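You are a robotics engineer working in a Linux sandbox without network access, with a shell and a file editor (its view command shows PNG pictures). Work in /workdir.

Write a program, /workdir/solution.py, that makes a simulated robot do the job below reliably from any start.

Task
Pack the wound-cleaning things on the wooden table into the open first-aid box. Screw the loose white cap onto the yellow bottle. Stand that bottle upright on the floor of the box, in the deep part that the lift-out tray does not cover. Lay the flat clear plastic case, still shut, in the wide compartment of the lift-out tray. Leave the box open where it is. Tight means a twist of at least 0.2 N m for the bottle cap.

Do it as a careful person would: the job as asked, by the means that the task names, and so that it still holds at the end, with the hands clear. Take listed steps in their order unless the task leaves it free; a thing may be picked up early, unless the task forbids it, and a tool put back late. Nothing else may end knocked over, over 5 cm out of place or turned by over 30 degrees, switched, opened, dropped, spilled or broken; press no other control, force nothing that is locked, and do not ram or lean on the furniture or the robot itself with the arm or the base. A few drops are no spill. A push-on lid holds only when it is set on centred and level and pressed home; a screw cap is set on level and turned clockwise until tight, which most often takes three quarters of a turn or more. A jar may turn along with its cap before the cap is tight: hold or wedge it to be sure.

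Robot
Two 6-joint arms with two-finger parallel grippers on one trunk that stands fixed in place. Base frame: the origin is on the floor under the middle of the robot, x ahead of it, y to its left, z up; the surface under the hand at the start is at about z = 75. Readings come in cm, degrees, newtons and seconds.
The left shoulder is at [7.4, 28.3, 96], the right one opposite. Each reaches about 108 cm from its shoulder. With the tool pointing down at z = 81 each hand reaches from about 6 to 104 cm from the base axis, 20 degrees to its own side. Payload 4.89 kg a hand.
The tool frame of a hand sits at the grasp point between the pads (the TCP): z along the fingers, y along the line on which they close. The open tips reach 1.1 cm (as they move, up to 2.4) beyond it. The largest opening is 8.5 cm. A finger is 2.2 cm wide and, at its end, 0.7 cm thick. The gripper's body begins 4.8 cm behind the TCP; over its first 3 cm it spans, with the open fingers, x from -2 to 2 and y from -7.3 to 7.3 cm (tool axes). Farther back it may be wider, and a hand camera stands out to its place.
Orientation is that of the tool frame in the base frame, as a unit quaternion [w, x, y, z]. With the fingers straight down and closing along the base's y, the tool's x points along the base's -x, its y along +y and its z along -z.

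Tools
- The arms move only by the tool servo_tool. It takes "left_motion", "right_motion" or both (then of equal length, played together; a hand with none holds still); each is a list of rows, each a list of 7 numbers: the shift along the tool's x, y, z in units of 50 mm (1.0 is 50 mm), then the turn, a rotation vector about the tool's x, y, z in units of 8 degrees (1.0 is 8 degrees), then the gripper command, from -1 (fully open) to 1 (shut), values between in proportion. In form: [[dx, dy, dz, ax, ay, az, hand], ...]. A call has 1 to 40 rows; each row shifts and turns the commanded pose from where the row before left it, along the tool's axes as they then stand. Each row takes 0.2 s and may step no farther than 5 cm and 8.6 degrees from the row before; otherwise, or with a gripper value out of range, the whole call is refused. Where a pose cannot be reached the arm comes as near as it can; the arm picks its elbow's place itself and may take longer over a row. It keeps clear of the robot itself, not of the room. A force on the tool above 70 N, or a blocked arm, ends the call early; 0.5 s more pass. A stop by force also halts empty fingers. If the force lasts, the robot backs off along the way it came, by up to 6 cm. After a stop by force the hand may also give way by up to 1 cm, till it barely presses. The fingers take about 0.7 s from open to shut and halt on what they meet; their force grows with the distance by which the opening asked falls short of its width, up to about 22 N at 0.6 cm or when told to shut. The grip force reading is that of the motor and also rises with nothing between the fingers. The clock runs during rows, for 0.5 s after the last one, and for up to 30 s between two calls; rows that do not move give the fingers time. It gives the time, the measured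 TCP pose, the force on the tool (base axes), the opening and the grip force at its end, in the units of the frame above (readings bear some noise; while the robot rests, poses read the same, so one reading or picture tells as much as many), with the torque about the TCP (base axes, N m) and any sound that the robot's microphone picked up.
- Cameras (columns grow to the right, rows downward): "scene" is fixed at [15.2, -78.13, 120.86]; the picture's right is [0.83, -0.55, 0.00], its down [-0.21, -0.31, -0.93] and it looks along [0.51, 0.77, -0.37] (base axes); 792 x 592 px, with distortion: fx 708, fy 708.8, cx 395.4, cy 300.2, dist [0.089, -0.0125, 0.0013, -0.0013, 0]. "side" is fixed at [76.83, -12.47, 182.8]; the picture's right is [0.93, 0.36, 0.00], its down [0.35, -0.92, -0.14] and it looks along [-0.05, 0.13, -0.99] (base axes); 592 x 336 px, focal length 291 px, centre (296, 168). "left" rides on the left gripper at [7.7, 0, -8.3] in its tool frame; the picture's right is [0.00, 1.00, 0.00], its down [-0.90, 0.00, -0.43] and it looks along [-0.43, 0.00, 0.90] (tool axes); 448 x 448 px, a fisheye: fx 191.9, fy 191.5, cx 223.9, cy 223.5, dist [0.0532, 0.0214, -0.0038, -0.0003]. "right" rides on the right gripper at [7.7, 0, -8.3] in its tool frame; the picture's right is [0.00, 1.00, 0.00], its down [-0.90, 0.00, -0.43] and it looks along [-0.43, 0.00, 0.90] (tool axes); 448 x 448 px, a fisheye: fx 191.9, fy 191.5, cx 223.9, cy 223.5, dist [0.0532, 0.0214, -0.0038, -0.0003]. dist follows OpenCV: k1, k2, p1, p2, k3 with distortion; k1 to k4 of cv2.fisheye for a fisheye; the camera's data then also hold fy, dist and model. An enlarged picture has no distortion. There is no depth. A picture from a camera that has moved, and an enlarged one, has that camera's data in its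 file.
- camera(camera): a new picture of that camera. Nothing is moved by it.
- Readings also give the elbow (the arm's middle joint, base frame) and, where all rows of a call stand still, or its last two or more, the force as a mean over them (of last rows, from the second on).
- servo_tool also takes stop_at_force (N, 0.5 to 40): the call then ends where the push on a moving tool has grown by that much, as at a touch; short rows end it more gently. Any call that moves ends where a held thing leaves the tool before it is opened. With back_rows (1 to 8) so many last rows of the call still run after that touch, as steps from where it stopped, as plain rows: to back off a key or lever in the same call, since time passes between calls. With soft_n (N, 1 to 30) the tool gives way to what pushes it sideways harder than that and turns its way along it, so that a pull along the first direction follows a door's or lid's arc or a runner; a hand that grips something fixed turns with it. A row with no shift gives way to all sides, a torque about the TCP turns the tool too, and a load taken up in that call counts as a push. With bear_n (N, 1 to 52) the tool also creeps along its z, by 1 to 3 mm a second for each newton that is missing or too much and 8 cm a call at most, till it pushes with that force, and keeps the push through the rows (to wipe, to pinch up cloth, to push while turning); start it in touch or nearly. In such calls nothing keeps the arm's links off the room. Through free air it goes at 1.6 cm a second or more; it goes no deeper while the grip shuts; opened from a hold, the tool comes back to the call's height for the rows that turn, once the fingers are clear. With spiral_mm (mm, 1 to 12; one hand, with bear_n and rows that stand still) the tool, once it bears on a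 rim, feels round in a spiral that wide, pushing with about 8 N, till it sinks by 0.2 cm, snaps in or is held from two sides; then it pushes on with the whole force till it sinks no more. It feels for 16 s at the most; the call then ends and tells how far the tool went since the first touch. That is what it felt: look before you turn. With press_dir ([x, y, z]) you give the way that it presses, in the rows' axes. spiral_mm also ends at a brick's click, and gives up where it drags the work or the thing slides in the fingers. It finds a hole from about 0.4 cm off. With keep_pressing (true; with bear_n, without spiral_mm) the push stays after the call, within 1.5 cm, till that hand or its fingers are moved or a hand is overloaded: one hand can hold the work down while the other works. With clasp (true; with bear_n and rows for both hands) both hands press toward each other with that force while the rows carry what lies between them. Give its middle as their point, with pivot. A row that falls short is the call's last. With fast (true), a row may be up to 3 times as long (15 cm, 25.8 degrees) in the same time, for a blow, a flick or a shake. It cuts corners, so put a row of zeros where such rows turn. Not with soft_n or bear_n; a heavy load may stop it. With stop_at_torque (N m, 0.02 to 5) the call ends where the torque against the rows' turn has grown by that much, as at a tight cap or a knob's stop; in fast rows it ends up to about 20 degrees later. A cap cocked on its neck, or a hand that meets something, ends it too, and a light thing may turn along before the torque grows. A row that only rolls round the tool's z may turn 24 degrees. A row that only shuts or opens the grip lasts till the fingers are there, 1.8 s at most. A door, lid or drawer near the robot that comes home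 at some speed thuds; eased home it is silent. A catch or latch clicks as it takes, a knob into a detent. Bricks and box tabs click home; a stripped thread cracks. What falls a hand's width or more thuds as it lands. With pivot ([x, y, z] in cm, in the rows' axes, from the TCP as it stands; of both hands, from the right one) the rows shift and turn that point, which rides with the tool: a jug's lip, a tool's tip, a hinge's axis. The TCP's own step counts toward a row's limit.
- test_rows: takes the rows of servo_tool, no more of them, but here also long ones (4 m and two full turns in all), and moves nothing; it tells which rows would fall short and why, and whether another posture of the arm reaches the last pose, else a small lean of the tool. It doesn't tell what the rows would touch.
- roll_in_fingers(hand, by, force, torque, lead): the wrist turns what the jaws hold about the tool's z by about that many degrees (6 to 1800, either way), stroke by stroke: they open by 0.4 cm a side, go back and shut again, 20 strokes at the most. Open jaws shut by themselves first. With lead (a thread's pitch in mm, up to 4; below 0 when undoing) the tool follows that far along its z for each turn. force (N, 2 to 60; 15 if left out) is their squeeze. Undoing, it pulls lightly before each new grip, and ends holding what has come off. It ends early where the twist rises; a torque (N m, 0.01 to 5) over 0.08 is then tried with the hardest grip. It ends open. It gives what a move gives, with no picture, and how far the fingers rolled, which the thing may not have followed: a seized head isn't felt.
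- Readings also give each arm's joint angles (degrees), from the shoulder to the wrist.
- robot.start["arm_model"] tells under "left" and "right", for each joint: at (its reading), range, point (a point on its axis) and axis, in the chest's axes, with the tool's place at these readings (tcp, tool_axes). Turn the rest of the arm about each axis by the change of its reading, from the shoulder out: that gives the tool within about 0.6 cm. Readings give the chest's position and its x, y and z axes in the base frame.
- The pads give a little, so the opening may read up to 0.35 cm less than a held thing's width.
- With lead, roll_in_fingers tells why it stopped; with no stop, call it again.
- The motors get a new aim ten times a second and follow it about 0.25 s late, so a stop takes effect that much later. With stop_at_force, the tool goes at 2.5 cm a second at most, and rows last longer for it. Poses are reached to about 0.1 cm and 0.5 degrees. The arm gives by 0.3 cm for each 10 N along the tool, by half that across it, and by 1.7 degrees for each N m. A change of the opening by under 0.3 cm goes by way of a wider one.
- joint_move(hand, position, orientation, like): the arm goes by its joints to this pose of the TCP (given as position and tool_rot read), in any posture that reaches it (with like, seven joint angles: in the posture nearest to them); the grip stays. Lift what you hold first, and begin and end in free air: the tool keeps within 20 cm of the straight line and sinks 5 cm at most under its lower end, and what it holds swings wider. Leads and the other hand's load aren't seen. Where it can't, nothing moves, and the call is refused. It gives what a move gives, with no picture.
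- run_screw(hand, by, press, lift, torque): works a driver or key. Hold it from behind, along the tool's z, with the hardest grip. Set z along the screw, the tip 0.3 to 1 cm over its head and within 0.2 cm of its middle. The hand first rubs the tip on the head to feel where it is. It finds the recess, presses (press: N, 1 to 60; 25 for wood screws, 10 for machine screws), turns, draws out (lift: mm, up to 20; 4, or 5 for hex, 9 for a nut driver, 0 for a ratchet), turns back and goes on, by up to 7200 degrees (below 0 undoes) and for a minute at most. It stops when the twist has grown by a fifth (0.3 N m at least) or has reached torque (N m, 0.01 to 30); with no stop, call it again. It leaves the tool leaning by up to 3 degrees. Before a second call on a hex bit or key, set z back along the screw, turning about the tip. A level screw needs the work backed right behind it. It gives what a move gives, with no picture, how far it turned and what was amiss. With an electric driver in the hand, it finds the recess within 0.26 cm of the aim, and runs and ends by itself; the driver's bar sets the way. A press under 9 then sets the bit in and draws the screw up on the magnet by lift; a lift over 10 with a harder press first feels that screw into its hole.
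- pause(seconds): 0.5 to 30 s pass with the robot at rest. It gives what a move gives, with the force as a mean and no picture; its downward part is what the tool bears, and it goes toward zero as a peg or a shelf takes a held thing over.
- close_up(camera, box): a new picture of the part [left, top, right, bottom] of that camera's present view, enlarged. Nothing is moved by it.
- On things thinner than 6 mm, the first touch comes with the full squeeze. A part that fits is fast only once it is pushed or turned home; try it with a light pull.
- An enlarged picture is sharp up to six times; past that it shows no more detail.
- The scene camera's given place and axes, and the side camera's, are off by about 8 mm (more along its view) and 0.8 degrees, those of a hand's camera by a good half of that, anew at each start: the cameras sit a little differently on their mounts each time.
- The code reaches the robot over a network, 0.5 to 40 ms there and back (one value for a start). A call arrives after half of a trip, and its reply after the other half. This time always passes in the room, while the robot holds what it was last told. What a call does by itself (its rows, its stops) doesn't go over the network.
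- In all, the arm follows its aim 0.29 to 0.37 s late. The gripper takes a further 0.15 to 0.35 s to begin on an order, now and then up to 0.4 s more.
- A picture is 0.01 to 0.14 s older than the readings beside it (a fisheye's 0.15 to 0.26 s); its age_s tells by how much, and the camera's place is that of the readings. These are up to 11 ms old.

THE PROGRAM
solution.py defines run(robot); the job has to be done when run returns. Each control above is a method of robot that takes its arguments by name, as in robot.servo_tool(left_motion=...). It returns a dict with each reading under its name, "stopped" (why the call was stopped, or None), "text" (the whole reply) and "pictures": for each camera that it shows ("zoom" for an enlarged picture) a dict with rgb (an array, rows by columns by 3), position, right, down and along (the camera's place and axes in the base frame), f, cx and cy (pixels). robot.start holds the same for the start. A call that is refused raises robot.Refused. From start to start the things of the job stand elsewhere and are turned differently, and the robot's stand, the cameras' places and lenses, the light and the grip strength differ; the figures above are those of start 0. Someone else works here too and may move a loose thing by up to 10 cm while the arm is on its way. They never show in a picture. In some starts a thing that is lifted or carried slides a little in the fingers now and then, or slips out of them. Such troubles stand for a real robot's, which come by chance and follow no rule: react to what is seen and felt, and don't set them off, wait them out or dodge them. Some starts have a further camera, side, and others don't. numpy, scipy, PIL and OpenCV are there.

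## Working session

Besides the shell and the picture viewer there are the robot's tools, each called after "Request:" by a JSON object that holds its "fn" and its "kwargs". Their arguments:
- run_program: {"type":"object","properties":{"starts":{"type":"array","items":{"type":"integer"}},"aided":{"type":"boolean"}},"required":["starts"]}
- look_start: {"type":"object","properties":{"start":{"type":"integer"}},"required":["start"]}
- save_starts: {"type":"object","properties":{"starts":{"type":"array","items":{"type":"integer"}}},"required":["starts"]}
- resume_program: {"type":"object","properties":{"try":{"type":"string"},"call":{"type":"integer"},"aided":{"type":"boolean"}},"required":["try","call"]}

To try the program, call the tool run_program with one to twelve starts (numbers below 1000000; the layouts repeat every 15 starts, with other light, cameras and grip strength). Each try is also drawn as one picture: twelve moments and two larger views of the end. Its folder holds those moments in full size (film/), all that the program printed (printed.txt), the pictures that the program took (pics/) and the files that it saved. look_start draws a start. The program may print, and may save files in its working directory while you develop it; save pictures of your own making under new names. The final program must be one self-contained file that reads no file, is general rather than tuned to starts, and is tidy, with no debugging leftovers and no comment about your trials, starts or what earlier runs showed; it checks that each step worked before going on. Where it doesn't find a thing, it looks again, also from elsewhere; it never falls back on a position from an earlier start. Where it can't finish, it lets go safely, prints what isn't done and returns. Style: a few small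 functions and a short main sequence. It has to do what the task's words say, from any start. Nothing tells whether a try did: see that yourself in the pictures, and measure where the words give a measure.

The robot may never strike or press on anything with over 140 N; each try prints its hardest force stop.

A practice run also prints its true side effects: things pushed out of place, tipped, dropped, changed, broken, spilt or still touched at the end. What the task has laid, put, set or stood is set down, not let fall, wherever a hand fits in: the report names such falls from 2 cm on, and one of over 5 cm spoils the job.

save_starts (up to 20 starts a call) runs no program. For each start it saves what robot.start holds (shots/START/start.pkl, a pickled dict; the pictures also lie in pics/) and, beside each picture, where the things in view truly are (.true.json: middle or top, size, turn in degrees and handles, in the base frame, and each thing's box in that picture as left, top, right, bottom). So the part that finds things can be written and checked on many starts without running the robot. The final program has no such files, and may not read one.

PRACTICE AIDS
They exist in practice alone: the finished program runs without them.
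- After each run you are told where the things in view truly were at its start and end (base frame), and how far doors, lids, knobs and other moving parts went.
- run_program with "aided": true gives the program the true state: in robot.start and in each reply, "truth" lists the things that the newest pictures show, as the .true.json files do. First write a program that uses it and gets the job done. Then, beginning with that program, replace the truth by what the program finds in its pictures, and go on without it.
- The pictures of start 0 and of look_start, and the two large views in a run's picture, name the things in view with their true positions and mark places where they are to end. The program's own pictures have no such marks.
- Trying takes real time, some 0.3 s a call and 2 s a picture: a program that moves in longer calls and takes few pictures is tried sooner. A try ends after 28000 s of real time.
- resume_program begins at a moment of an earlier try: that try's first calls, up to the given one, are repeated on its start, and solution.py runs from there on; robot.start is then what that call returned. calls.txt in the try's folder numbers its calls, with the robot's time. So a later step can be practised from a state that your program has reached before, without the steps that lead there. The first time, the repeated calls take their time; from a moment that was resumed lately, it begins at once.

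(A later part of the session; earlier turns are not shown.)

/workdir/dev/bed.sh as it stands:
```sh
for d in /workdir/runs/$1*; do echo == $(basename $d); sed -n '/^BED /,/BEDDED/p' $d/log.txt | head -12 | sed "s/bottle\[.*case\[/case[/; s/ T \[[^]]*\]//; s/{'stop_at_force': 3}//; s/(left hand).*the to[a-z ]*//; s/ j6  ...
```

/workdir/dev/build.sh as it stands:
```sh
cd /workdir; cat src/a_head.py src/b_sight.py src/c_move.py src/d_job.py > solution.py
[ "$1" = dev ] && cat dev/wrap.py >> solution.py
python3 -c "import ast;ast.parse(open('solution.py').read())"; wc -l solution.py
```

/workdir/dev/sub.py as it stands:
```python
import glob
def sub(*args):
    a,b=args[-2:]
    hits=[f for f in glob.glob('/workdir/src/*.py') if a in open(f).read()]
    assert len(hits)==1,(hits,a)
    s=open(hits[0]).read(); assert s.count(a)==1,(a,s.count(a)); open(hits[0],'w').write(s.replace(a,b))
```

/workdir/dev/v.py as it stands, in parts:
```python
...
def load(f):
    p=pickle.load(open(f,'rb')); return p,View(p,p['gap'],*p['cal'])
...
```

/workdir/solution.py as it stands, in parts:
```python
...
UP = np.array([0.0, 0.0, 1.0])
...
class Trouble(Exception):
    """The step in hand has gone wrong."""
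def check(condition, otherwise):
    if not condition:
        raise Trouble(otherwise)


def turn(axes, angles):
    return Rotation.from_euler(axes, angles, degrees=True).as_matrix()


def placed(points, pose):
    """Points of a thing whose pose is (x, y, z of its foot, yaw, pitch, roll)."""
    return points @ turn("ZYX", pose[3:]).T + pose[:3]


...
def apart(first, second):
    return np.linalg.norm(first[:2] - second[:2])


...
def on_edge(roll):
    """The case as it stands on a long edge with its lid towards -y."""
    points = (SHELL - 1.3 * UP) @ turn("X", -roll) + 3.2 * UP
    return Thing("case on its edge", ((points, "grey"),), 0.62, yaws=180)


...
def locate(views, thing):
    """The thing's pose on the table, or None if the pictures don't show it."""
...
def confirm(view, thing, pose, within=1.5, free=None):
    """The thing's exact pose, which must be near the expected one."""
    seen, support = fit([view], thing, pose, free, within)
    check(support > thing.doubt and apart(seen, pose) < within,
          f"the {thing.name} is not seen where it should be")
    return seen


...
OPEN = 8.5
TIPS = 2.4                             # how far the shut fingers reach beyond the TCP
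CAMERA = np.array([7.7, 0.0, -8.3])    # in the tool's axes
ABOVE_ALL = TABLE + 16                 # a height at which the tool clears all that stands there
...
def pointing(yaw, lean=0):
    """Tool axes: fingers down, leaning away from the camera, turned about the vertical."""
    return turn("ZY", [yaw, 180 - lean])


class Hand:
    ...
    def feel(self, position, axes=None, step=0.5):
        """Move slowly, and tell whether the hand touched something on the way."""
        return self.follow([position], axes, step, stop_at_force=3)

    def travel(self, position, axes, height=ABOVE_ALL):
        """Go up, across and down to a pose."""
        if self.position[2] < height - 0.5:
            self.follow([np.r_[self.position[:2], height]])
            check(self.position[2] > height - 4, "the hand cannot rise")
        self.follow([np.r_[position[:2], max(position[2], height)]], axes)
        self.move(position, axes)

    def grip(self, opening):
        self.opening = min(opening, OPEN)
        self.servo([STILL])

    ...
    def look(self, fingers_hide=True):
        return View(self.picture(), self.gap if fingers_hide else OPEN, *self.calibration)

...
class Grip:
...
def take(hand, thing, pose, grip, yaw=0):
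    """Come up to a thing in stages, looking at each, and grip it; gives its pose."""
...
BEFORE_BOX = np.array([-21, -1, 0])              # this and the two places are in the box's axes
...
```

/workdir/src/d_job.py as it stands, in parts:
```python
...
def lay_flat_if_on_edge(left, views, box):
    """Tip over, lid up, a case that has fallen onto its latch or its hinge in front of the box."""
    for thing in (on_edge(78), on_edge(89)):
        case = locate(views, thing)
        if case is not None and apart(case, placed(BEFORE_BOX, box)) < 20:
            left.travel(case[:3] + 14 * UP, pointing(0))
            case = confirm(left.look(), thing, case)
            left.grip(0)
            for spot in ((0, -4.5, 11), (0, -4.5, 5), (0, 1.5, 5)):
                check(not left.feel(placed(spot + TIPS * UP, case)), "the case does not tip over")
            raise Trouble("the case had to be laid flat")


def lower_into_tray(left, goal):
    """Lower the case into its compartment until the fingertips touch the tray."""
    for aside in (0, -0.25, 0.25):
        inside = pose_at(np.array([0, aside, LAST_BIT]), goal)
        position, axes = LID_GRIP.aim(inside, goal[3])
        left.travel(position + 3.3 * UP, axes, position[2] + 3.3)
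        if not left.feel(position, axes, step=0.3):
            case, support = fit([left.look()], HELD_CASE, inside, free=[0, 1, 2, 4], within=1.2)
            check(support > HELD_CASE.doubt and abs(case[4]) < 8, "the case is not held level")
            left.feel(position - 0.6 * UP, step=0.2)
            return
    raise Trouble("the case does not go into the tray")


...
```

```bash
cd /workdir && for s in 66 70 74; do echo == $s; f=runs/034_start$s/log.txt; grep -E "WANT|EDGE|on its edge" $f | cut -c1-150; done; f=runs/034_start74/log.txt;  n=$(grep -n "laid flat" $f | head -1 | cut -d: -f1); sed -n "$((n-4)),$((n))p" $f | cut -c1-150
```

```text
== 66
WANT 60
EDGE case[75.8, 9.8] z75.0 y147 t89
   FIT#137 case on its edge x10 [ 75.55   9.45  75.   -32.95   0.     0.  ] sup 0.98 d0.07 case[75.8, 9.8] z75.0 y147 t89
   FIT#137 case on its edge x10 [ 75.44   9.23  75.   147.1    0.     0.  ] sup 0.69 d0.28 case[75.8, 9.8] z75.0 y147 t89
   FIT#138 case on its edge x1 [ 75.63   9.54  75.   -33.28   0.     0.  ] sup 0.98 d0.13 case[75.8, 9.8] z75.0 y147 t89
== 70
WANT -20
EDGE case[66.2, 8.7] z75.0 y71 t89
   FIT#91 case on its edge x10 [86.44 60.98 75.   -0.64  0.    0.  ] sup 0.62 d3.76 case[66.2, 8.7] z75.0 y71 t89
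   FIT#131 case on its edge x10 [  86.12   60.38   75.   -181.03    0.      0.  ] sup 0.63 d3.30 case[66.2, 8.7] z75.0 y71 t89
== 74
WANT 150
EDGE case[74.9, 10.4] z75.0 y-122 t89
   FIT#109 case on its edge x10 [75.05 10.19 75.   57.85  0.    0.  ] sup 0.91 d0.31 case[74.9, 10.4] z75.0 y-122 t89
   FIT#109 case on its edge x10 [ 75.13  10.1   75.   237.82   0.     0.  ] sup 0.88 d0.42 case[74.9, 10.4] z75.0 y-122 t89
   FIT#110 case on its edge x1 [75.13 10.28 75.   57.79  0.    0.  ] sup 1.00 d0.12 case[74.9, 10.4] z75.0 y-122 t89
   FIT#120 case on its edge x10 [71.2  12.95 75.   59.07  0.    0.  ] sup 0.88 d0.21 case[71.1, 13.1] z75.0 y-121 t89
   FIT#120 case on its edge x10 [ 71.38  12.9   75.   238.86   0.     0.  ] sup 0.86 d0.39 case[71.1, 13.1] z75.0 y-121 t89
   FIT#121 case on its edge x1 [71.3  13.02 75.   59.05  0.    0.  ] sup 1.00 d0.12 case[71.1, 13.1] z75.0 y-121 t89
   FIT#131 case on its edge x10 [67.79 15.31 75.   61.97  0.    0.  ] sup 0.84 d0.29 case[67.2, 15.7] z75.0 y-118 t89
   FIT#132 case on its edge x1 [67.89 15.31 75.   62.3   0.    0.  ] sup 0.58 d0.10 case[67.2, 15.7] z75.0 y-118 t89
TROUBLE the case on its edge is not seen where it should be
   FIT#142 case on its edge x10 [67.41 15.5  75.   62.85  0.    0.  ] sup 0.90 d0.09 case[67.2, 15.7] z75.0 y-118 t89
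   FIT#142 case on its edge x10 [ 67.52  15.52  75.   242.49   0.     0.  ] sup 0.82 d0.03 case[67.2, 15.7] z75.0 y-118 t89
   FIT#143 case on its edge x1 [67.42 15.57 75.   62.41  0.    0.  ] sup 1.00 d0.07 case[67.2, 15.7] z75.0 y-118 t89
   FIT#153 case on its edge x10 [  63.04   17.8    75.   -111.38    0.      0.  ] sup 0.67 d0.50 case[63.0, 17.7] z75.0 y-112 t89
   FIT#154 case on its edge x1 [  62.97   17.72   75.   -111.79    0.      0.  ] sup 0.46 d0.11 case[63.0, 17.7] z75.0 y-112 t89
TROUBLE the case on its edge is not seen where it should be
   FIT#164 case on its edge x10 [63.31 17.64 75.   68.65  0.    0.  ] sup 0.93 d0.24 case[63.0, 17.7] z75.0 y-112 t89
   FIT#164 case on its edge x10 [ 63.35  17.62  75.   248.57   0.     0.  ] sup 0.84 d0.19 case[63.0, 17.7] z75.0 y-112 t89
   FIT#165 case on its edge x1 [63.24 17.68 75.   68.24  0.    0.  ] sup 1.00 d0.08 case[63.0, 17.7] z75.0 y-112 t89
 909.9 l n1 [75.06 10.27 88.9 ] yaw-0 gap0.0 F [ 1.4 -0.6  0.7] T [-0.03  0.   -0.02] j6 14   bottle[93.9, 3.2] z75.3 y160 t0 cap[93.9, 3.1] z83.3 y-1
 913.0 l n12 [78.91  7.77 88.35] yaw-0 gap0.0 F [-0.5 -0.1  0.1] T [ 0.04  0.01 -0.02] j6 15 {'stop_at_force': 3}  bottle[93.9, 3.2] z75.3 y160 t0 cap
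 916.5 l n14 [78.96  7.86 82.3 ] yaw-0 gap0.0 F [ 0.  -0.6  0.2] T [0.01 0.04 0.01] j6 15 {'stop_at_force': 3}  bottle[93.9, 3.2] z75.3 y160 t0 cap[93
 920.1 l n15 [73.93 11.12 82.48] yaw-0 gap0.0 F [0.5 0.1 0.6] T [ 0.01 -0.01 -0.01] j6 14 {'stop_at_force': 3}  bottle[93.9, 3.2] z75.3 y160 t0 cap[93
TROUBLE the case had to be laid flat
```

```bash
cd /workdir && python3 - <<'EOF'
import pickle,cv2,numpy as np
ims=[]
for n in (95,96,97):
    p=pickle.load(open(f'runs/034_start68/{n:03d}_left.pkl','rb'))
    print(n,p['tcp'][0],p['gap'],[(k,t['centre'],t.get('tilt'),t.get('foot_top_z'),t.get('size')) for k,t in p['T'].items() if 'tray' in k or 'clear plastic' in k])
    ims.append(cv2.resize(p['rgb'][90:370,84:364,::-1],None,fx=2,fy=2,interpolation=cv2.INTER_CUBIC))
im=np.hstack(ims); im=np.uint8(np.clip(im*(230/np.percentile(im,99)),0,255))
cv2.imwrite('dev/o.png',im)
EOF
ls runs/034_start68/film | head -20; grep -E "^ 8(1[2-9]|2[0-7])" runs/034_start68/log.txt | wc -l; grep -n "812\.\|814\.\|815\." runs/034_start68/calls.txt
```

```text
00_0s.png
01_42s.png
02_82s.png
03_124s.png
04_180s.png
05_249s.png
06_319s.png
07_449s.png
08_616s.png
09_775s.png
10_904s.png
11_1094s.png
7
443:443 812.8 s servo_tool
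444:444 814.0 s servo_tool
445:445 815.6 s servo_toolTraceback (most recent call last):
  File "<stdin>", line 5, in <module>
KeyError: 'centre'
```

View /workdir/dev/o.png

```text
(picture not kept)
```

```bash
cd /workdir && python3 - <<'EOF'
import pickle,cv2,numpy as np
ims=[]
for n in (95,96):
    p=pickle.load(open(f'runs/034_start68/{n:03d}_left.pkl','rb'))
    print(n,p['tcp'][0],p['gap'],[{a:b for a,b in t.items() if a not in('box',)} for k,t in p['T'].items() if 'tray' in k or 'clear plastic' in k])
    ims.append(cv2.resize(p['rgb'][110:340,104:344,::-1],None,fx=2.7,fy=2.7,interpolation=cv2.INTER_CUBIC))
im=np.hstack(ims); im=np.uint8(np.clip(im*(230/np.percentile(im,99)),0,255))
cv2.imwrite('dev/o.png',im)
EOF
```

```text
95 [89.89 21.36 87.2 ] 6.59 [{'name': 'clear plastic case', 'centre': [90.4, 21.2, 84.8], 'size': [12.1, 6.2, 2.3], 'yaw': -179.0, 'tilt': 1, 'foot_top_z': [83.6, 86.1]}, {'name': 'wide tray well', 'top': [90.3, 21.3, 81.8], 'size': [7.0, 13.6], 'yaw': -89.0}, {'name': 'lift-out tray', 'centre': [90.4, 19.3, 83.1], 'size': [12.6, 15.6, 3.3], 'yaw': -89.0, 'tilt': 0, 'foot_top_z': [81.4, 84.8]}]
96 [90.11 21.39 94.46] 8.24 [{'name': 'clear plastic case', 'centre': [90.7, 21.3, 91.4], 'size': [12.1, 6.2, 2.3], 'yaw': -178.0, 'tilt': 0, 'foot_top_z': [90.3, 92.6]}, {'name': 'wide tray well', 'top': [90.5, 21.3, 90.3], 'size': [7.0, 13.6], 'yaw': -89.0}, {'name': 'lift-out tray', 'centre': [90.5, 19.3, 91.6], 'size': [12.6, 15.6, 3.3], 'yaw': -89.0, 'tilt': 0, 'foot_top_z': [89.9, 93.3]}]
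```

View /workdir/dev/o.png

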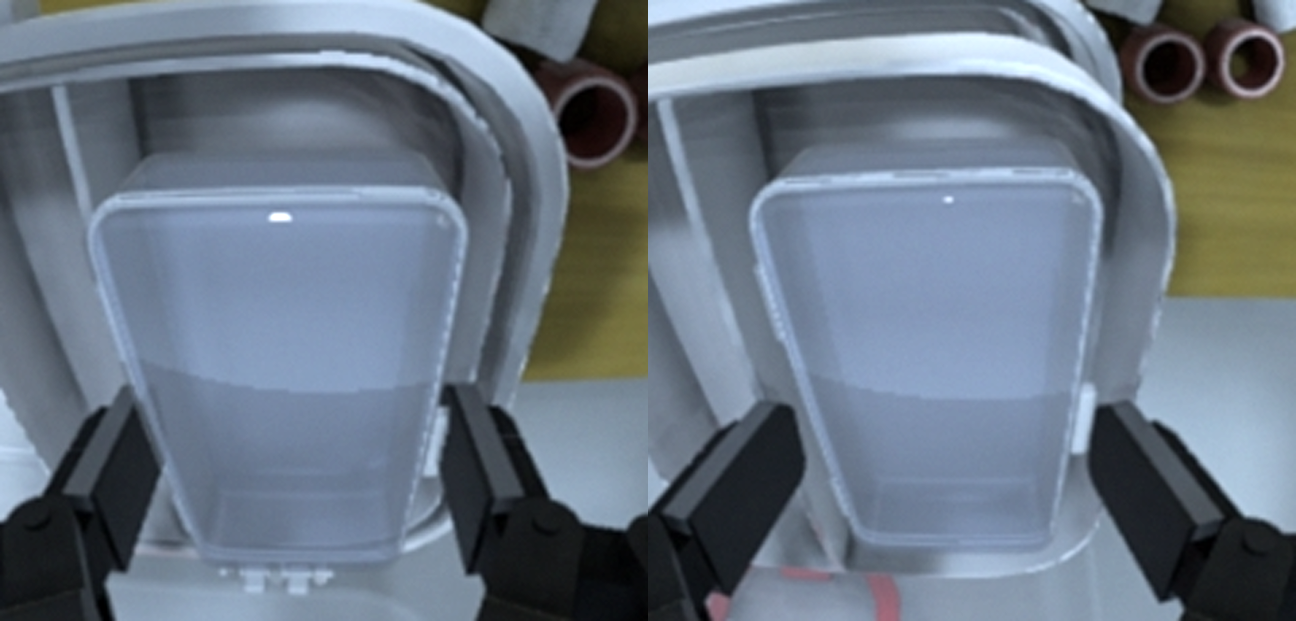

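```bash
cd /workdir && for d in runs/03[0-4]_*; do [ -f $d/log.txt ] && grep -B1 -A2 "case in the hand" $d/log.txt | grep -v -e FIT -e '^--' | awk -v d=$d '{printf "%s | ", $0} END {print ""}' | sed -E 's/ F \[[^]]*\] T \[[^]]*\] j6 -?[0-9]+//g; s/bottle\[[^|]*cap\[[^c]*//g; s/\{[^}]*\}//g; s/: the force on the tool changed by as much as//g; s/stopped in //g; s/\(left hand\)//g; s/ +/ /g; s/yaw-?[0-9]+ //g' | cut -c1-270; done; grep -n "LAST_BIT\|LID_GRIP =" dev/src_v026/d_job.py
```

```text
 142.3 l n14 [89.79 21.19 86.94] gap6.6 case[90.2, 21.3] z82.3 y-1 t3 | 145.1 l n6 [89.81 21.2 86.67] gap6.6 row 5 w case[90.3, 21.3] z82.0 y-1 t3 | 146.3 l n3 [89.79 21.2 86.98] gap6.6 case[90.3, 21.3] z82.3 y-1 t3 | 
 140.2 l n14 [89.9 21.19 86.84] gap6.62 case[90.3, 21.1] z83.3 y178 t0 | 143.0 l n5 [89.89 21.19 86.68] gap6.62 row 4 w case[90.3, 21.1] z83.2 y178 t0 | 144.2 l n3 [89.9 21.19 86.88] gap6.62 case[90.3, 21.1] z83.4 y178 t0 | 
 307.6 l n14 [95.05 16.32 87.15] gap6.6 case[95.7, 16.4] z83.8 y-1 t0 | 310.4 l n6 [94.97 16.26 86.57] gap6.6 row 5 w case[95.6, 16.4] z83.2 y-1 t0 | 311.7 l n3 [94.97 16.27 86.84] gap6.6 case[95.6, 16.4] z83.5 y-1 t0 | 
 233.1 l n14 [89.89 21.14 86.8 ] gap6.61 case[90.4, 21.3] z82.9 y1 t3 | 235.9 l n5 [89.82 21.29 86.64] gap6.61 row 4 w case[90.3, 21.4] z82.7 y1 t3 | 237.1 l n3 [89.83 21.26 86.9 ] gap6.61 case[90.3, 21.4] z83.0 y1 t3 | 
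 223.6 l n13 [90.06 21.24 87.04] gap6.59 case[90.4, 21.4] z83.6 y1 t3 | 226.5 l n6 [89.82 21.25 86.57] gap6.59 row 5 w case[90.2, 21.4] z83.1 y1 t3 | 227.7 l n3 [89.87 21.32 86.85] gap6.59 case[90.2, 21.5] z83.4 y1 t3 | 

 144.4 l n14 [89.76 21.18 86.98] gap6.62 case[90.2, 21.3] z83.5 y1 t0 | 147.4 l n6 [89.9 21.12 86.7 ] gap6.62 row 6 w case[90.4, 21.3] z83.2 y1 t0 | 148.6 l n3 [89.98 21.05 86.86] gap6.62 case[90.4, 21.2] z83.4 y1 t0 | 
 143.4 l n13 [94.84 16.24 86.89] gap6.59 case[95.2, 16.4] z83.2 y0 t2 | 146.0 l n5 [94.83 16.18 86.62] gap6.59 row 4 w case[95.2, 16.3] z82.9 y0 t2 | 147.3 l n3 [94.85 16.28 86.92] gap6.59 case[95.2, 16.4] z83.2 y0 t2 | 
 732.2 l n13 [90.04 21.19 86.94] gap6.61 case[90.5, 21.1] z83.3 y-179 t1 | 735.3 l n6 [89.99 21.16 86.67] gap6.61 row 6 w case[90.4, 21.0] z83.0 y-179 t1 | 736.6 l n1 [89.99 21.15 86.67] gap8.22 | 

1276.4 l n14 [94.81 21.3 86.96] gap6.61 case[95.2, 21.2] z83.4 y-179 t0 | 1279.4 l n6 [95.09 21.14 86.68] gap6.61 row 6 w case[95.5, 21.0] z83.1 y-179 t0 | 1280.7 l n1 [95.09 21.13 86.67] gap8.09 | 
 809.6 l n14 [89.89 21.36 87.2 ] gap6.59 case[90.4, 21.2] z83.6 y-179 t1 | 812.8 l n7 [89.86 21.36 86.59] gap6.59 row 6 w case[90.4, 21.2] z83.0 y-179 t1 | 814.0 l n1 [89.87 21.36 86.55] gap8.24 | 


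24:LID_GRIP = Grip(1.75, 1.74, 12, OPEN, 6.55, 2)    # shallow: the fingers don't fit in the tray
106:LAST_BIT = 1.75                                  # of the case's way, where the fingers can't follow
226:        inside = pose_at(np.array([0, aside, LAST_BIT]), goal)
```

```bash
cd /workdir && python3 - <<'EOF'
exec(open('/workdir/dev/sub.py').read())
sub('''            left.feel(position - 0.6 * UP, step=0.2)
''','')
sub('''"""Lower the case into its compartment until the fingertips touch the tray."""''',
    '''"""Lower the case into its compartment, keeping the fingertips just over the tray's rim."""''')
sub('''((0, -4.5, 11), (0, -4.5, 5), (0, 1.5, 5))''','''((0, -4.5, 11), (0, -4.5, 3), (0, 1.5, 7))''')
EOF
diff dev/src_v026/d_job.py src/d_job.py; sh dev/build.sh dev && sed -i 's/^YAWS=.*/YAWS=(150,30,120,60)/' dev/edge.py && cat dev/edge.py >> solution.py
```

```text
24a25
> LID_TOUCH = Grip(3.1, TIPS, 12, 0, 0, 0)
222a224,236
> def lay_flat_if_on_edge(left, views, box):
>     """Tip over, lid up, a case that has fallen onto its latch or its hinge in front of the box."""
>     for thing in (on_edge(78), on_edge(89)):
>         case = locate(views, thing)
>         if case is not None and apart(case, placed(BEFORE_BOX, box)) < 20:
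>             left.travel(case[:3] + 14 * UP, pointing(0))
>             case = confirm(left.look(), thing, case)
>             left.grip(0)
>             for spot in ((0, -4.5, 11), (0, -4.5, 3), (0, 1.5, 7)):
>                 check(not left.feel(placed(spot + TIPS * UP, case)), "the case does not tip over")
>             raise Trouble("the case had to be laid flat")
> 
> 
224c238
<     """Lower the case into its compartment until the fingertips are just over the tray."""
---
>     """Lower the case into its compartment, keeping the fingertips just over the tray's rim."""
235a250,263
> def bed_down(left, case, goal):
>     """Feel that the case lies flat; if it has caught on a wall, draw it towards the middle."""
>     flat, axes = LID_TOUCH.aim(case, goal[3])
>     left.grip(0)
>     left.move(flat + 2 * UP, axes)
>     left.feel(flat - 0.6 * UP, step=0.15)
>     if left.position[2] > flat[2] + 0.2:
>         inwards = np.sign((goal - case)[:3] @ axes[:, 1])
>         left.servo([(0, 0.15 * inwards, 0, 0, 0, 0)] * 4 + [STILL] * 4, bear_n=4)
>     raised = left.position[2] - flat[2]
>     left.follow([flat + 4 * UP])
>     check(raised < 0.3, "the case does not lie flat")
> 
> 
237a266,267
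>     if locate(views, CASE) is None:
>         lay_flat_if_on_edge(left, views, box)
245c275
<     confirm(left.look(), PACKED_CASE, goal, 1.2, free=[0, 1])
---
>     bed_down(left, confirm(left.look(), PACKED_CASE, goal, 1.2, free=[0, 1]), goal)
827 solution.py
```

Request:
{"fn": "run_program", "kwargs": {"starts": [74,65,68], "aided": true}}

```text
start 74: the program ran to its end; ended at 1187 s after 622 calls; force stops 0; side effects: none; picture: runs/035_start74/film.png
truly, at the start (base frame, cm): antiseptic bottle middle [60.0, 28.7, 79.7], turned -178.0 degrees; first-aid box well top [95.6, 3.3, 75.3], turned -89.0 degrees; clear plastic case middle [79.5, -46.1, 76.1], turned 76.0 degrees; wide tray well top [95.3, 16.4, 81.8], turned -89.0 degrees; long wrapped bandage middle [66.6, -6.6, 76.2]; paper scrap middle [72.8, -18.3, 75.4]; iodine swab sachet middle [72.0, -28.1, 75.8]; alcohol swab sachet middle [72.5, -27.5, 75.2]; alcohol swab sachet middle [69.6, -32.3, 75.2]; torn foil wrapper middle [76.2, -11.9, 75.3]; torn paper sleeve middle [79.1, -8.6, 75.4]; short wrapped bandage middle [82.1, -20.5, 76.3]; bottle cap middle [67.0, 17.9, 75.9], turned -90.0 degrees; long gauze roll middle [81.8, 29.0, 76.3]
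truly, at the end (base frame, cm): antiseptic bottle middle [94.0, 3.0, 80.0], turned 180.0 degrees; first-aid box well top [95.6, 3.3, 75.3], turned -89.0 degrees; clear plastic case middle [95.7, 16.4, 82.9], turned -179.0 degrees; wide tray well top [95.4, 16.3, 81.7], turned -89.0 degrees; alcohol swab sachet middle [69.6, -32.3, 75.2]; iodine swab sachet middle [72.0, -28.1, 75.8]; alcohol swab sachet middle [72.5, -27.5, 75.2]; paper scrap middle [72.8, -18.3, 75.4]; long gauze roll middle [81.8, 29.0, 76.3]; short wrapped bandage middle [82.1, -20.5, 76.3]; long wrapped bandage middle [66.6, -6.6, 76.2]
truly, parts that move: clear case lid turns from 0 (shut) to 95 (open) degrees: -0 at the start, -0 to 0.2 on the way, -0 at the end; first-aid box lid turns from 0 (shut) to 90 (open) degrees: 96.8 at the start, 96.8 to 96.8 on the way, 96.8 at the end; red latch turns from 0 (shut) to 70 (open) degrees: 70.1 at the start, 70 to 70.1 on the way, 70 at the end; red carry handle turns from 0 (shut) to 90 (open) degrees: 0.4 at the start, 0.4 to 0.6 on the way, 0.6 at the end; carton flap turns from 0 (shut) to 88 (open) degrees: -0 at the start, -0 to -0 on the way, -0 at the end
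Beginning the step again: the bottle was set down on the way.
The cap is tight at 0.41 N m.
Beginning the step again: the case had to be laid flat.
Beginning the step again: the case is not found.
Beginning the step again: the case had to be laid flat.
Beginning the step again: the case is not found.
Beginning the step again: the case had to be laid flat.
The job is done.

start 65: the program ran to its end; ended at 1535 s after 828 calls; force stops 0; side effects: swab case was dropped, not set down; clear plastic case was let fall 19 cm into its place; picture: runs/035_start65/film.png
truly, at the start (base frame, cm): antiseptic bottle middle [68.5, 5.4, 79.7], turned -172.0 degrees; first-aid box well top [90.6, 8.3, 75.3], turned -89.0 degrees; clear plastic case middle [81.5, -28.3, 76.1], turned 29.0 degrees; wide tray well top [90.3, 21.4, 81.8], turned -89.0 degrees; bottle cap middle [62.0, 22.9, 75.9], turned -90.0 degrees; long wrapped bandage middle [61.6, -1.6, 76.2]; paper scrap middle [67.8, -13.3, 75.4]; iodine swab sachet middle [67.0, -23.1, 75.8]; alcohol swab sachet middle [67.5, -22.5, 75.2]; torn foil wrapper middle [71.2, -6.9, 75.3]; alcohol swab sachet middle [64.6, -27.3, 75.2]; short wrapped bandage middle [77.1, -15.5, 76.3]; torn paper sleeve middle [74.1, -3.6, 75.4]; long gauze roll middle [76.9, 34.0, 76.3]; short gauze roll middle [80.2, 29.2, 76.4]; bottle cap middle [90.4, -12.9, 85.7], turned -140.0 degrees
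truly, at the end (base frame, cm): antiseptic bottle middle [89.4, 8.4, 80.0], turned -10.0 degrees; first-aid box well top [90.8, 8.4, 75.3], turned -89.0 degrees; clear plastic case middle [76.4, 3.2, 76.8], turned 134.0 degrees; wide tray well top [90.5, 21.4, 81.7], turned -89.0 degrees; alcohol swab sachet middle [64.6, -27.3, 75.2]; iodine swab sachet middle [67.0, -23.1, 75.8]; alcohol swab sachet middle [67.5, -22.5, 75.2]; long gauze roll middle [76.9, 34.0, 76.3]; paper scrap middle [67.8, -13.3, 75.4]; short gauze roll middle [80.2, 29.2, 76.4]; short wrapped bandage middle [77.1, -15.5, 76.3]; plaster tape roll middle [84.7, 35.0, 76.2], turned 132.0 degrees; plaster tape roll middle [85.4, 30.8, 76.2], turned 132.0 degrees
truly, parts that move: clear case lid turns from 0 (shut) to 95 (open) degrees: -0 at the start, -0 to -0 on the way, -0 at the end; red latch turns from 0 (shut) to 70 (open) degrees: 70.1 at the start, 70 to 70.1 on the way, 70 at the end; first-aid box lid turns from 0 (shut) to 90 (open) degrees: 96.8 at the start, 96.2 to 96.8 on the way, 96.2 at the end; red carry handle turns from 0 (shut) to 90 (open) degrees: 0.4 at the start, 0.4 to 0.5 on the way, 0.5 at the end; carton flap turns from 0 (shut) to 88 (open) degrees: -0 at the start, -0 to -0 on the way, -0 at the end
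The cap is tight at 0.33 N m.
Beginning the step again: the thing has slipped from the fingers.
Beginning the step again: the bottle had to be stood up.
Beginning the step again: the thing has slipped from the fingers.
Beginning the step again: the bottle had to be stood up.
Beginning the step again: something is in the way to the case.
Beginning the step again: something is in the way to the case.
Beginning the step again: something is in the way to the case.
Beginning the step again: something is in the way to the case.
Beginning the step again: something is in the way to the case.
Beginning the step again: something is in the way to the case.
Stopped (too many tries). Not done: laying the case in the tray.

start 68: the program ran to its end; ended at 1094 s after 580 calls; force stops 0; side effects: none; picture: runs/035_start68/film.png
truly, at the start (base frame, cm): antiseptic bottle middle [54.5, 19.3, 79.7], turned 174.0 degrees; first-aid box well top [90.6, 8.3, 75.3], turned -89.0 degrees; clear plastic case middle [64.2, -35.2, 76.1], turned 139.0 degrees; wide tray well top [90.3, 21.4, 81.8], turned -89.0 degrees; paper scrap middle [67.8, -13.3, 75.4]; iodine swab sachet middle [67.0, -23.1, 75.8]; alcohol swab sachet middle [67.5, -22.5, 75.2]; long wrapped bandage middle [61.6, -1.6, 76.2]; alcohol swab sachet middle [64.6, -27.3, 75.2]; torn foil wrapper middle [71.2, -6.9, 75.3]; short wrapped bandage middle [77.1, -15.5, 76.3]; clear case lid middle [64.2, -35.2, 77.8], turned to -0.0 degrees (shut 0.0, open 95.0); torn paper sleeve middle [74.1, -3.6, 75.4]; bottle cap middle [90.4, -12.9, 85.7], turned -140.0 degrees; bottle cap middle [62.0, 22.9, 75.9], turned -90.0 degrees; long gauze roll middle [76.9, 34.0, 76.3]
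truly, at the end (base frame, cm): antiseptic bottle middle [88.5, 8.2, 80.0], turned 174.0 degrees; first-aid box well top [90.6, 8.3, 75.3], turned -89.0 degrees; clear plastic case middle [77.2, 12.1, 76.1], turned 105.0 degrees; wide tray well top [90.3, 21.3, 81.7], turned -89.0 degrees; alcohol swab sachet middle [64.6, -27.3, 75.2]; iodine swab sachet middle [67.0, -23.1, 75.8]; alcohol swab sachet middle [67.5, -22.5, 75.2]; long gauze roll middle [76.9, 34.0, 76.3]; paper scrap middle [67.8, -13.3, 75.4]; short gauze roll middle [80.2, 29.2, 76.4]; short wrapped bandage middle [77.1, -15.5, 76.3]; plaster tape roll middle [84.7, 35.0, 76.2], turned 132.0 degrees; plaster tape roll middle [85.4, 30.8, 76.2], turned 132.0 degrees
truly, parts that move: clear case lid turns from 0 (shut) to 95 (open) degrees: -0 at the start, -0 to 0.1 on the way, -0 at the end; red latch turns from 0 (shut) to 70 (open) degrees: 70.1 at the start, 70 to 70.1 on the way, 70 at the end; first-aid box lid turns from 0 (shut) to 90 (open) degrees: 96.8 at the start, 96.8 to 96.8 on the way, 96.8 at the end; red carry handle turns from 0 (shut) to 90 (open) degrees: 0.4 at the start, 0.4 to 0.5 on the way, 0.5 at the end
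The cap is tight at 0.33 N m.
Beginning the step again: a pose is out of reach.
Beginning the step again: the case had to be laid flat.
Beginning the step again: the case had to be laid flat.
Beginning the step again: the case had to be laid flat.
Beginning the step again: something is in the way to the case.
Beginning the step again: something is in the way to the case.
Beginning the step again: something is in the way to the case.
Stopped (too many tries). Not done: laying the case in the tray.
```

```bash
cd /workdir && for s in 74 68 65; do echo == $s; f=runs/035_start$s/log.txt; grep -E "WANT|EDGE|on its edge x1 |TROUBLE" $f | cut -c1-140; done; f=runs/035_start68/log.txt; for n in $(grep -n "laid flat" $f | cut -d: -f1); do sed -n "$((n-2)),$((n-1))p" $f | sed -E 's/ T \[[^]]*\] j6 -?[0-9]+//g; s/bottle\[.*cap\[[^c]*//; s/\{[^}]*\}//g' | cut -c1-170; done
```

```text
== 74
TROUBLE the bottle was set down on the way
WANT 150
EDGE case[74.8, 10.2] z75.0 y-122 t89
   FIT#80 case on its edge x1 [75.01 10.15 75.   57.74  0.    0.  ] sup 1.00 d0.10 case[74.8, 10.2] z75.0 y-122 t89
TROUBLE the case had to be laid flat
TROUBLE the case is not found
   FIT#101 case on its edge x1 [73.54 11.04 75.   56.34  0.    0.  ] sup 1.00 d0.08 case[73.3, 11.1] z75.0 y-124 t89
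TROUBLE the case had to be laid flat
TROUBLE the case is not found
   FIT#122 case on its edge x1 [72.26 12.14 75.   55.62  0.    0.  ] sup 1.00 d0.08 case[72.0, 12.2] z75.0 y-125 t89
TROUBLE the case had to be laid flat
== 68
TROUBLE a pose is out of reach
WANT 30
EDGE case[69.1, 9.2] z75.0 y117 t89
   FIT#77 case on its edge x1 [ 68.75   9.16  75.   -63.42   0.     0.  ] sup 1.00 d0.05 case[69.1, 9.2] z75.0 y117 t89
TROUBLE the case had to be laid flat
   FIT#88 case on its edge x1 [ 70.26   9.95  75.   295.2    0.     0.  ] sup 1.00 d0.03 case[70.6, 10.0] z75.0 y115 t89
TROUBLE the case had to be laid flat
   FIT#99 case on its edge x1 [ 71.95  10.73  75.   -70.62   0.     0.  ] sup 1.00 d0.06 case[72.3, 10.8] z75.0 y109 t89
TROUBLE the case had to be laid flat
TROUBLE something is in the way to the case
TROUBLE something is in the way to the case
TROUBLE something is in the way to the case
TROUBLE too many tries
== 65
TROUBLE the thing has slipped from the fingers
TROUBLE the bottle had to be stood up
TROUBLE the thing has slipped from the fingers
TROUBLE the bottle had to be stood up
WANT 120
EDGE case[76.4, 3.2] z75.6 y134 t180
TROUBLE something is in the way to the case
TROUBLE something is in the way to the case
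TROUBLE something is in the way to the case
TROUBLE something is in the way to the case
TROUBLE something is in the way to the case
TROUBLE something is in the way to the case
TROUBLE too many tries
 662.8 l n18 [64.54  7.31 80.45] yaw0 gap0.03 F [ 0.2 -0.4  0. ]   case[69.1, 9.2] z75.0 y117 t89
 666.8 l n17 [70.18  9.78 84.38] yaw0 gap0.03 F [ 0.5  0.9 -0.7]   case[71.5, 10.4] z75.0 y115 t71
 755.2 l n19 [66.15  7.72 80.49] yaw0 gap0.0 F [ 0.   0.3 -0.1]   case[70.6, 10.0] z75.0 y115 t89
 759.2 l n17 [71.6  10.67 84.48] yaw0 gap0.0 F [ 0.2 -0.2 -0.3]   case[72.3, 10.8] z75.0 y109 t89
 851.4 l n19 [67.9   9.24 80.3 ] yaw0 gap0.0 F [-0.2  0.5  0. ]   case[72.3, 10.8] z75.0 y109 t89
 855.5 l n17 [73.18 11.08 84.25] yaw0 gap0.0 F [ 0.4 -0.3 -0.8]   case[77.3, 12.2] z75.0 y105 t0
```

```bash
cd /workdir && f=runs/035_start65/log.txt; n=$(grep -n "WANT" $f | head -1 | cut -d: -f1); sed -n "$((n-12)),$((n+6))p" $f | sed -E 's/ T \[[^]]*\] j6 -?[0-9]+//g; s/bottle\[.*cap\[[^c]*//; s/\{[^}]*\}//g' | cut -c1-170
```

```text
1021.5 r n10 [62.1  -2.98 95.9 ] yaw90 gap6.2 F [-0.8  0.  -0.4]   case[62.2, 0.0] z89.0 y90 t17
1025.1 r n15 [62.12 -3.81 96.16] yaw-153 gap6.2 F [-0.7  0.3 -0.7]   case[66.2, -0.9] z93.1 y73 t90
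1026.4 l n1 [ 51.93  41.9  103.83] yaw0 gap6.53 F [ 0.  -0.1  0. ]  
1030.0 l n15 [ 63.07  11.83 106.02] yaw-90 gap6.53 F [-0.3  0.4  0. ]  
1031.7 l n5 [ 63.33   3.94 105.96] yaw-90 gap6.53 F [-0.5  0.  -0.8]  
1034.8 l n18 [ 63.35   3.93 100.71] yaw-90 gap6.53 F [ 0.6  0.3 -0.1]  stopped in row 13 (left hand): the force on the tool changed by as much as 
1036.4 l n1 [ 63.3    3.89 100.73] yaw-90 gap0.0 F [0.7 0.  0.7]   case[66.0, -0.7] z92.9 y77 t90
1037.6 r n1 [62.15 -3.81 96.05] yaw172 gap8.53 F [ 0.  -0.9 -0.1]  
       TEXT ['heard: thud']
1039.5 r n6 [53.3  -6.83 96.11] yaw172 gap8.53 F [ 0.5  0.7 -0.3]  
1043.1 r n15 [ 54.89 -29.93 103.93] yaw90 gap8.53 F [-0.5 -0.5  0.2]  
1046.7 r n15 [ 54.87 -40.14 104.06] yaw-0 gap8.53 F [-0.6  0.4  0.1]  
WANT 120
1051.3 l n20 [67.29 12.06 94.99] yaw30 gap0.0 F [ 0.8  0.  -0.1]   case[76.4, 3.2] z75.6 y134 t180
1053.2 l n6 [67.36 12.1  83.06] yaw30 gap0.0 F [ 0.3 -1.4  0.3]   case[76.4, 3.2] z75.6 y134 t180
1059.4 l n28 [67.43 12.05 77.9 ] yaw30 gap0.0 F [ 0.  -0.2  0.6]   case[76.4, 3.2] z75.6 y134 t180
1060.7 l n1 [67.43 12.05 77.9 ] yaw30 gap1.49 F [ 0.   0.2 -0.1]  
1062.3 l n5 [67.53 12.04 86.3 ] yaw30 gap1.49 F [-1.1 -0.1  0.6]  
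EDGE case[76.4, 3.2] z75.6 y134 t180
```

```bash
cd /workdir && python3 - <<'EOF'
exec(open('/workdir/dev/sub.py').read())
sub('''    for thing in (on_edge(78), on_edge(89)):
        case = locate(views, thing)
        if case is not None and apart(case, placed(BEFORE_BOX, box)) < 20:
            left.travel(case[:3] + 14 * UP, pointing(0))
            case = confirm(left.look(), thing, case)
            left.grip(0)
            for spot in ((0, -4.5, 11), (0, -4.5, 3), (0, 1.5, 7)):
                check(not left.feel(placed(spot + TIPS * UP, case)), "the case does not tip over")
            raise Trouble("the case had to be laid flat")
''','''    for thing in (on_edge(89), on_edge(78)):
        case = locate(views, thing)
        if case is not None and apart(case, placed(BEFORE_BOX, box)) < 20:
            case = take(left, thing, case, EDGE_GRIP)
            tilt = turn("ZXZ", (case[3], -35, -case[3]))
            left.feel(case[:3] + tilt @ (EDGE_GRIP.height * UP) + 1.2 * UP, tilt @ left.axes)
            left.grip(OPEN)
            raise Trouble("the case had to be laid flat")
''')
sub('''LID_GRIP = Grip(''','''EDGE_GRIP = Grip(6, 0, 0, 6.5, 2.5, 3)
LID_GRIP = Grip(''')
sub('''TIPS = 2.4                             # how far the shut fingers reach beyond the TCP
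''','')
sub('''LID_TOUCH = Grip(3.1, TIPS, 12, 0, 0, 0)''','''LID_TOUCH = Grip(3.1, 2.4, 12, 0, 0, 0)           # with the tips of the shut fingers''')
EOF
grep -n TIPS src/*.py; sh dev/build.sh dev && sed -i 's/^YAWS=.*/YAWS=(150,30,120,60,90)/' dev/edge.py && cat dev/edge.py >> solution.py
```

```text
826 solution.py
```

Request:
{"fn": "run_program", "kwargs": {"starts": [74,68,72], "aided": true}}

```text
start 74: the program ran to its end; ended at 784 s after 438 calls; force stops 0; side effects: none; picture: runs/036_start74/film.png
truly, at the start (base frame, cm): antiseptic bottle middle [60.0, 28.7, 79.7], turned -178.0 degrees; first-aid box well top [95.6, 3.3, 75.3], turned -89.0 degrees; clear plastic case middle [79.5, -46.1, 76.1], turned 76.0 degrees; wide tray well top [95.3, 16.4, 81.8], turned -89.0 degrees; long wrapped bandage middle [66.6, -6.6, 76.2]; paper scrap middle [72.8, -18.3, 75.4]; iodine swab sachet middle [72.0, -28.1, 75.8]; alcohol swab sachet middle [72.5, -27.5, 75.2]; alcohol swab sachet middle [69.6, -32.3, 75.2]; torn foil wrapper middle [76.2, -11.9, 75.3]; torn paper sleeve middle [79.1, -8.6, 75.4]; short wrapped bandage middle [82.1, -20.5, 76.3]; bottle cap middle [67.0, 17.9, 75.9], turned -90.0 degrees; long gauze roll middle [81.8, 29.0, 76.3]
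truly, at the end (base frame, cm): antiseptic bottle middle [94.0, 3.4, 80.0], turned -178.0 degrees; first-aid box well top [95.6, 3.3, 75.3], turned -89.0 degrees; clear plastic case middle [75.4, 4.0, 78.1], turned 150.0 degrees; wide tray well top [95.3, 16.3, 81.8], turned -89.0 degrees; alcohol swab sachet middle [69.6, -32.3, 75.2]; iodine swab sachet middle [72.0, -28.1, 75.8]; alcohol swab sachet middle [72.5, -27.5, 75.2]; paper scrap middle [72.8, -18.3, 75.4]; long gauze roll middle [81.8, 29.0, 76.3]; short wrapped bandage middle [82.1, -20.5, 76.3]
truly, parts that move: clear case lid turns from 0 (shut) to 95 (open) degrees: -0 at the start, -0 to 0.1 on the way, 0 at the end; first-aid box lid turns from 0 (shut) to 90 (open) degrees: 96.8 at the start, 96.8 to 96.8 on the way, 96.8 at the end; red latch turns from 0 (shut) to 70 (open) degrees: 70.1 at the start, 70.1 to 70.1 on the way, 70.1 at the end; red carry handle turns from 0 (shut) to 90 (open) degrees: 0.4 at the start, 0.4 to 0.5 on the way, 0.5 at the end; carton flap turns from 0 (shut) to 88 (open) degrees: -0 at the start, -0 to -0 on the way, -0 at the end
The cap is tight at 0.33 N m.
Beginning the step again: the thing has slipped from the fingers.
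Beginning the step again: the case is not found.
Beginning the step again: the case is not found.
Beginning the step again: the case is not found.
Beginning the step again: the case is not found.
Beginning the step again: the case is not found.
Stopped (too many tries). Not done: edge; laying the case in the tray.

start 68: the program ran to its end; ended at 1046 s after 583 calls; force stops 0; side effects: none; picture: runs/036_start68/film.png
truly, at the start (base frame, cm): antiseptic bottle middle [54.5, 19.3, 79.7], turned 174.0 degrees; first-aid box well top [90.6, 8.3, 75.3], turned -89.0 degrees; clear plastic case middle [64.2, -35.2, 76.1], turned 139.0 degrees; wide tray well top [90.3, 21.4, 81.8], turned -89.0 degrees; paper scrap middle [67.8, -13.3, 75.4]; iodine swab sachet middle [67.0, -23.1, 75.8]; alcohol swab sachet middle [67.5, -22.5, 75.2]; long wrapped bandage middle [61.6, -1.6, 76.2]; alcohol swab sachet middle [64.6, -27.3, 75.2]; torn foil wrapper middle [71.2, -6.9, 75.3]; short wrapped bandage middle [77.1, -15.5, 76.3]; clear case lid middle [64.2, -35.2, 77.8], turned to -0.0 degrees (shut 0.0, open 95.0); torn paper sleeve middle [74.1, -3.6, 75.4]; bottle cap middle [90.4, -12.9, 85.7], turned -140.0 degrees; bottle cap middle [62.0, 22.9, 75.9], turned -90.0 degrees; long gauze roll middle [76.9, 34.0, 76.3]
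truly, at the end (base frame, cm): antiseptic bottle middle [88.3, 8.3, 80.0], turned 175.0 degrees; first-aid box well top [90.6, 8.3, 75.3], turned -89.0 degrees; clear plastic case middle [69.7, 15.8, 78.1], turned -122.0 degrees; wide tray well top [90.3, 21.3, 81.8], turned -89.0 degrees; alcohol swab sachet middle [64.6, -27.3, 75.2]; iodine swab sachet middle [67.0, -23.1, 75.8]; alcohol swab sachet middle [67.5, -22.5, 75.2]; long gauze roll middle [76.9, 34.0, 76.3]; paper scrap middle [67.8, -13.3, 75.4]; short gauze roll middle [80.2, 29.2, 76.4]; clear case lid middle [71.0, 15.0, 78.2], turned to 0.0 degrees (shut 0.0, open 95.0); short wrapped bandage middle [77.1, -15.5, 76.3]; plaster tape roll middle [84.7, 35.0, 76.2], turned 132.0 degrees; plaster tape roll middle [85.4, 30.8, 76.2], turned 132.0 degrees
truly, parts that move: clear case lid turns from 0 (shut) to 95 (open) degrees: -0 at the start, -0 to 0.1 on the way, 0 at the end; red latch turns from 0 (shut) to 70 (open) degrees: 70.1 at the start, 70.1 to 70.1 on the way, 70.1 at the end; first-aid box lid turns from 0 (shut) to 90 (open) degrees: 96.8 at the start, 96.8 to 96.8 on the way, 96.8 at the end; red carry handle turns from 0 (shut) to 90 (open) degrees: 0.4 at the start, 0.4 to 0.5 on the way, 0.5 at the end
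The cap is tight at 0.33 N m.
Beginning the step again: a pose is out of reach.
Beginning the step again: the case on its edge is not seen where it should be.
Beginning the step again: the case on its edge is not gripped.
Beginning the step again: the case on its edge is not seen where it should be.
Beginning the step again: the case on its edge is not seen where it should be.
Beginning the step again: the case on its edge is not seen where it should be.
Beginning the step again: the case had to be laid flat.
Stopped (too many tries). Not done: laying the case in the tray.

start 72: the program ran to its end; ended at 1174 s after 626 calls; force stops 0; side effects: none; picture: runs/036_start72/film.png
truly, at the start (base frame, cm): antiseptic bottle middle [63.2, 2.4, 79.7], turned 1.0 degrees; first-aid box well top [95.6, 3.3, 75.3], turned -89.0 degrees; clear plastic case middle [69.0, -46.3, 76.1], turned -163.0 degrees; wide tray well top [95.3, 16.4, 81.8], turned -89.0 degrees; long wrapped bandage middle [66.6, -6.6, 76.2]; bottle cap middle [67.0, 17.9, 75.9], turned -90.0 degrees; paper scrap middle [72.8, -18.3, 75.4]; iodine swab sachet middle [72.0, -28.1, 75.8]; alcohol swab sachet middle [72.5, -27.5, 75.2]; alcohol swab sachet middle [69.6, -32.3, 75.2]; torn foil wrapper middle [76.2, -11.9, 75.3]
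truly, at the end (base frame, cm): antiseptic bottle middle [94.0, 3.3, 80.0], turned 1.0 degrees; first-aid box well top [95.6, 3.3, 75.3], turned -89.0 degrees; clear plastic case middle [72.2, 11.5, 78.1], turned 54.0 degrees; wide tray well top [95.3, 16.3, 81.8], turned -89.0 degrees; alcohol swab sachet middle [69.6, -32.3, 75.2]; iodine swab sachet middle [72.0, -28.1, 75.8]; alcohol swab sachet middle [72.5, -27.5, 75.2]; paper scrap middle [72.8, -18.3, 75.4]; long gauze roll middle [81.9, 29.0, 76.3]; short wrapped bandage middle [82.1, -20.5, 76.3]
truly, parts that move: clear case lid turns from 0 (shut) to 95 (open) degrees: -0 at the start, -0 to 0.1 on the way, 0 at the end; first-aid box lid turns from 0 (shut) to 90 (open) degrees: 96.8 at the start, 96.8 to 96.8 on the way, 96.8 at the end; red latch turns from 0 (shut) to 70 (open) degrees: 70.1 at the start, 70.1 to 70.1 on the way, 70.1 at the end; red carry handle turns from 0 (shut) to 90 (open) degrees: 0.4 at the start, 0.4 to 0.5 on the way, 0.5 at the end
The cap is tight at 0.39 N m.
Beginning the step again: the case is not seen where it should be.
Beginning the step again: the case on its edge is not gripped.
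Beginning the step again: the case on its edge is not gripped.
Beginning the step again: the case on its edge is not gripped.
Beginning the step again: the case on its edge is not gripped.
Beginning the step again: the case on its edge is not gripped.
Beginning the step again: the case had to be laid flat.
Stopped (too many tries). Not done: laying the case in the tray.
```

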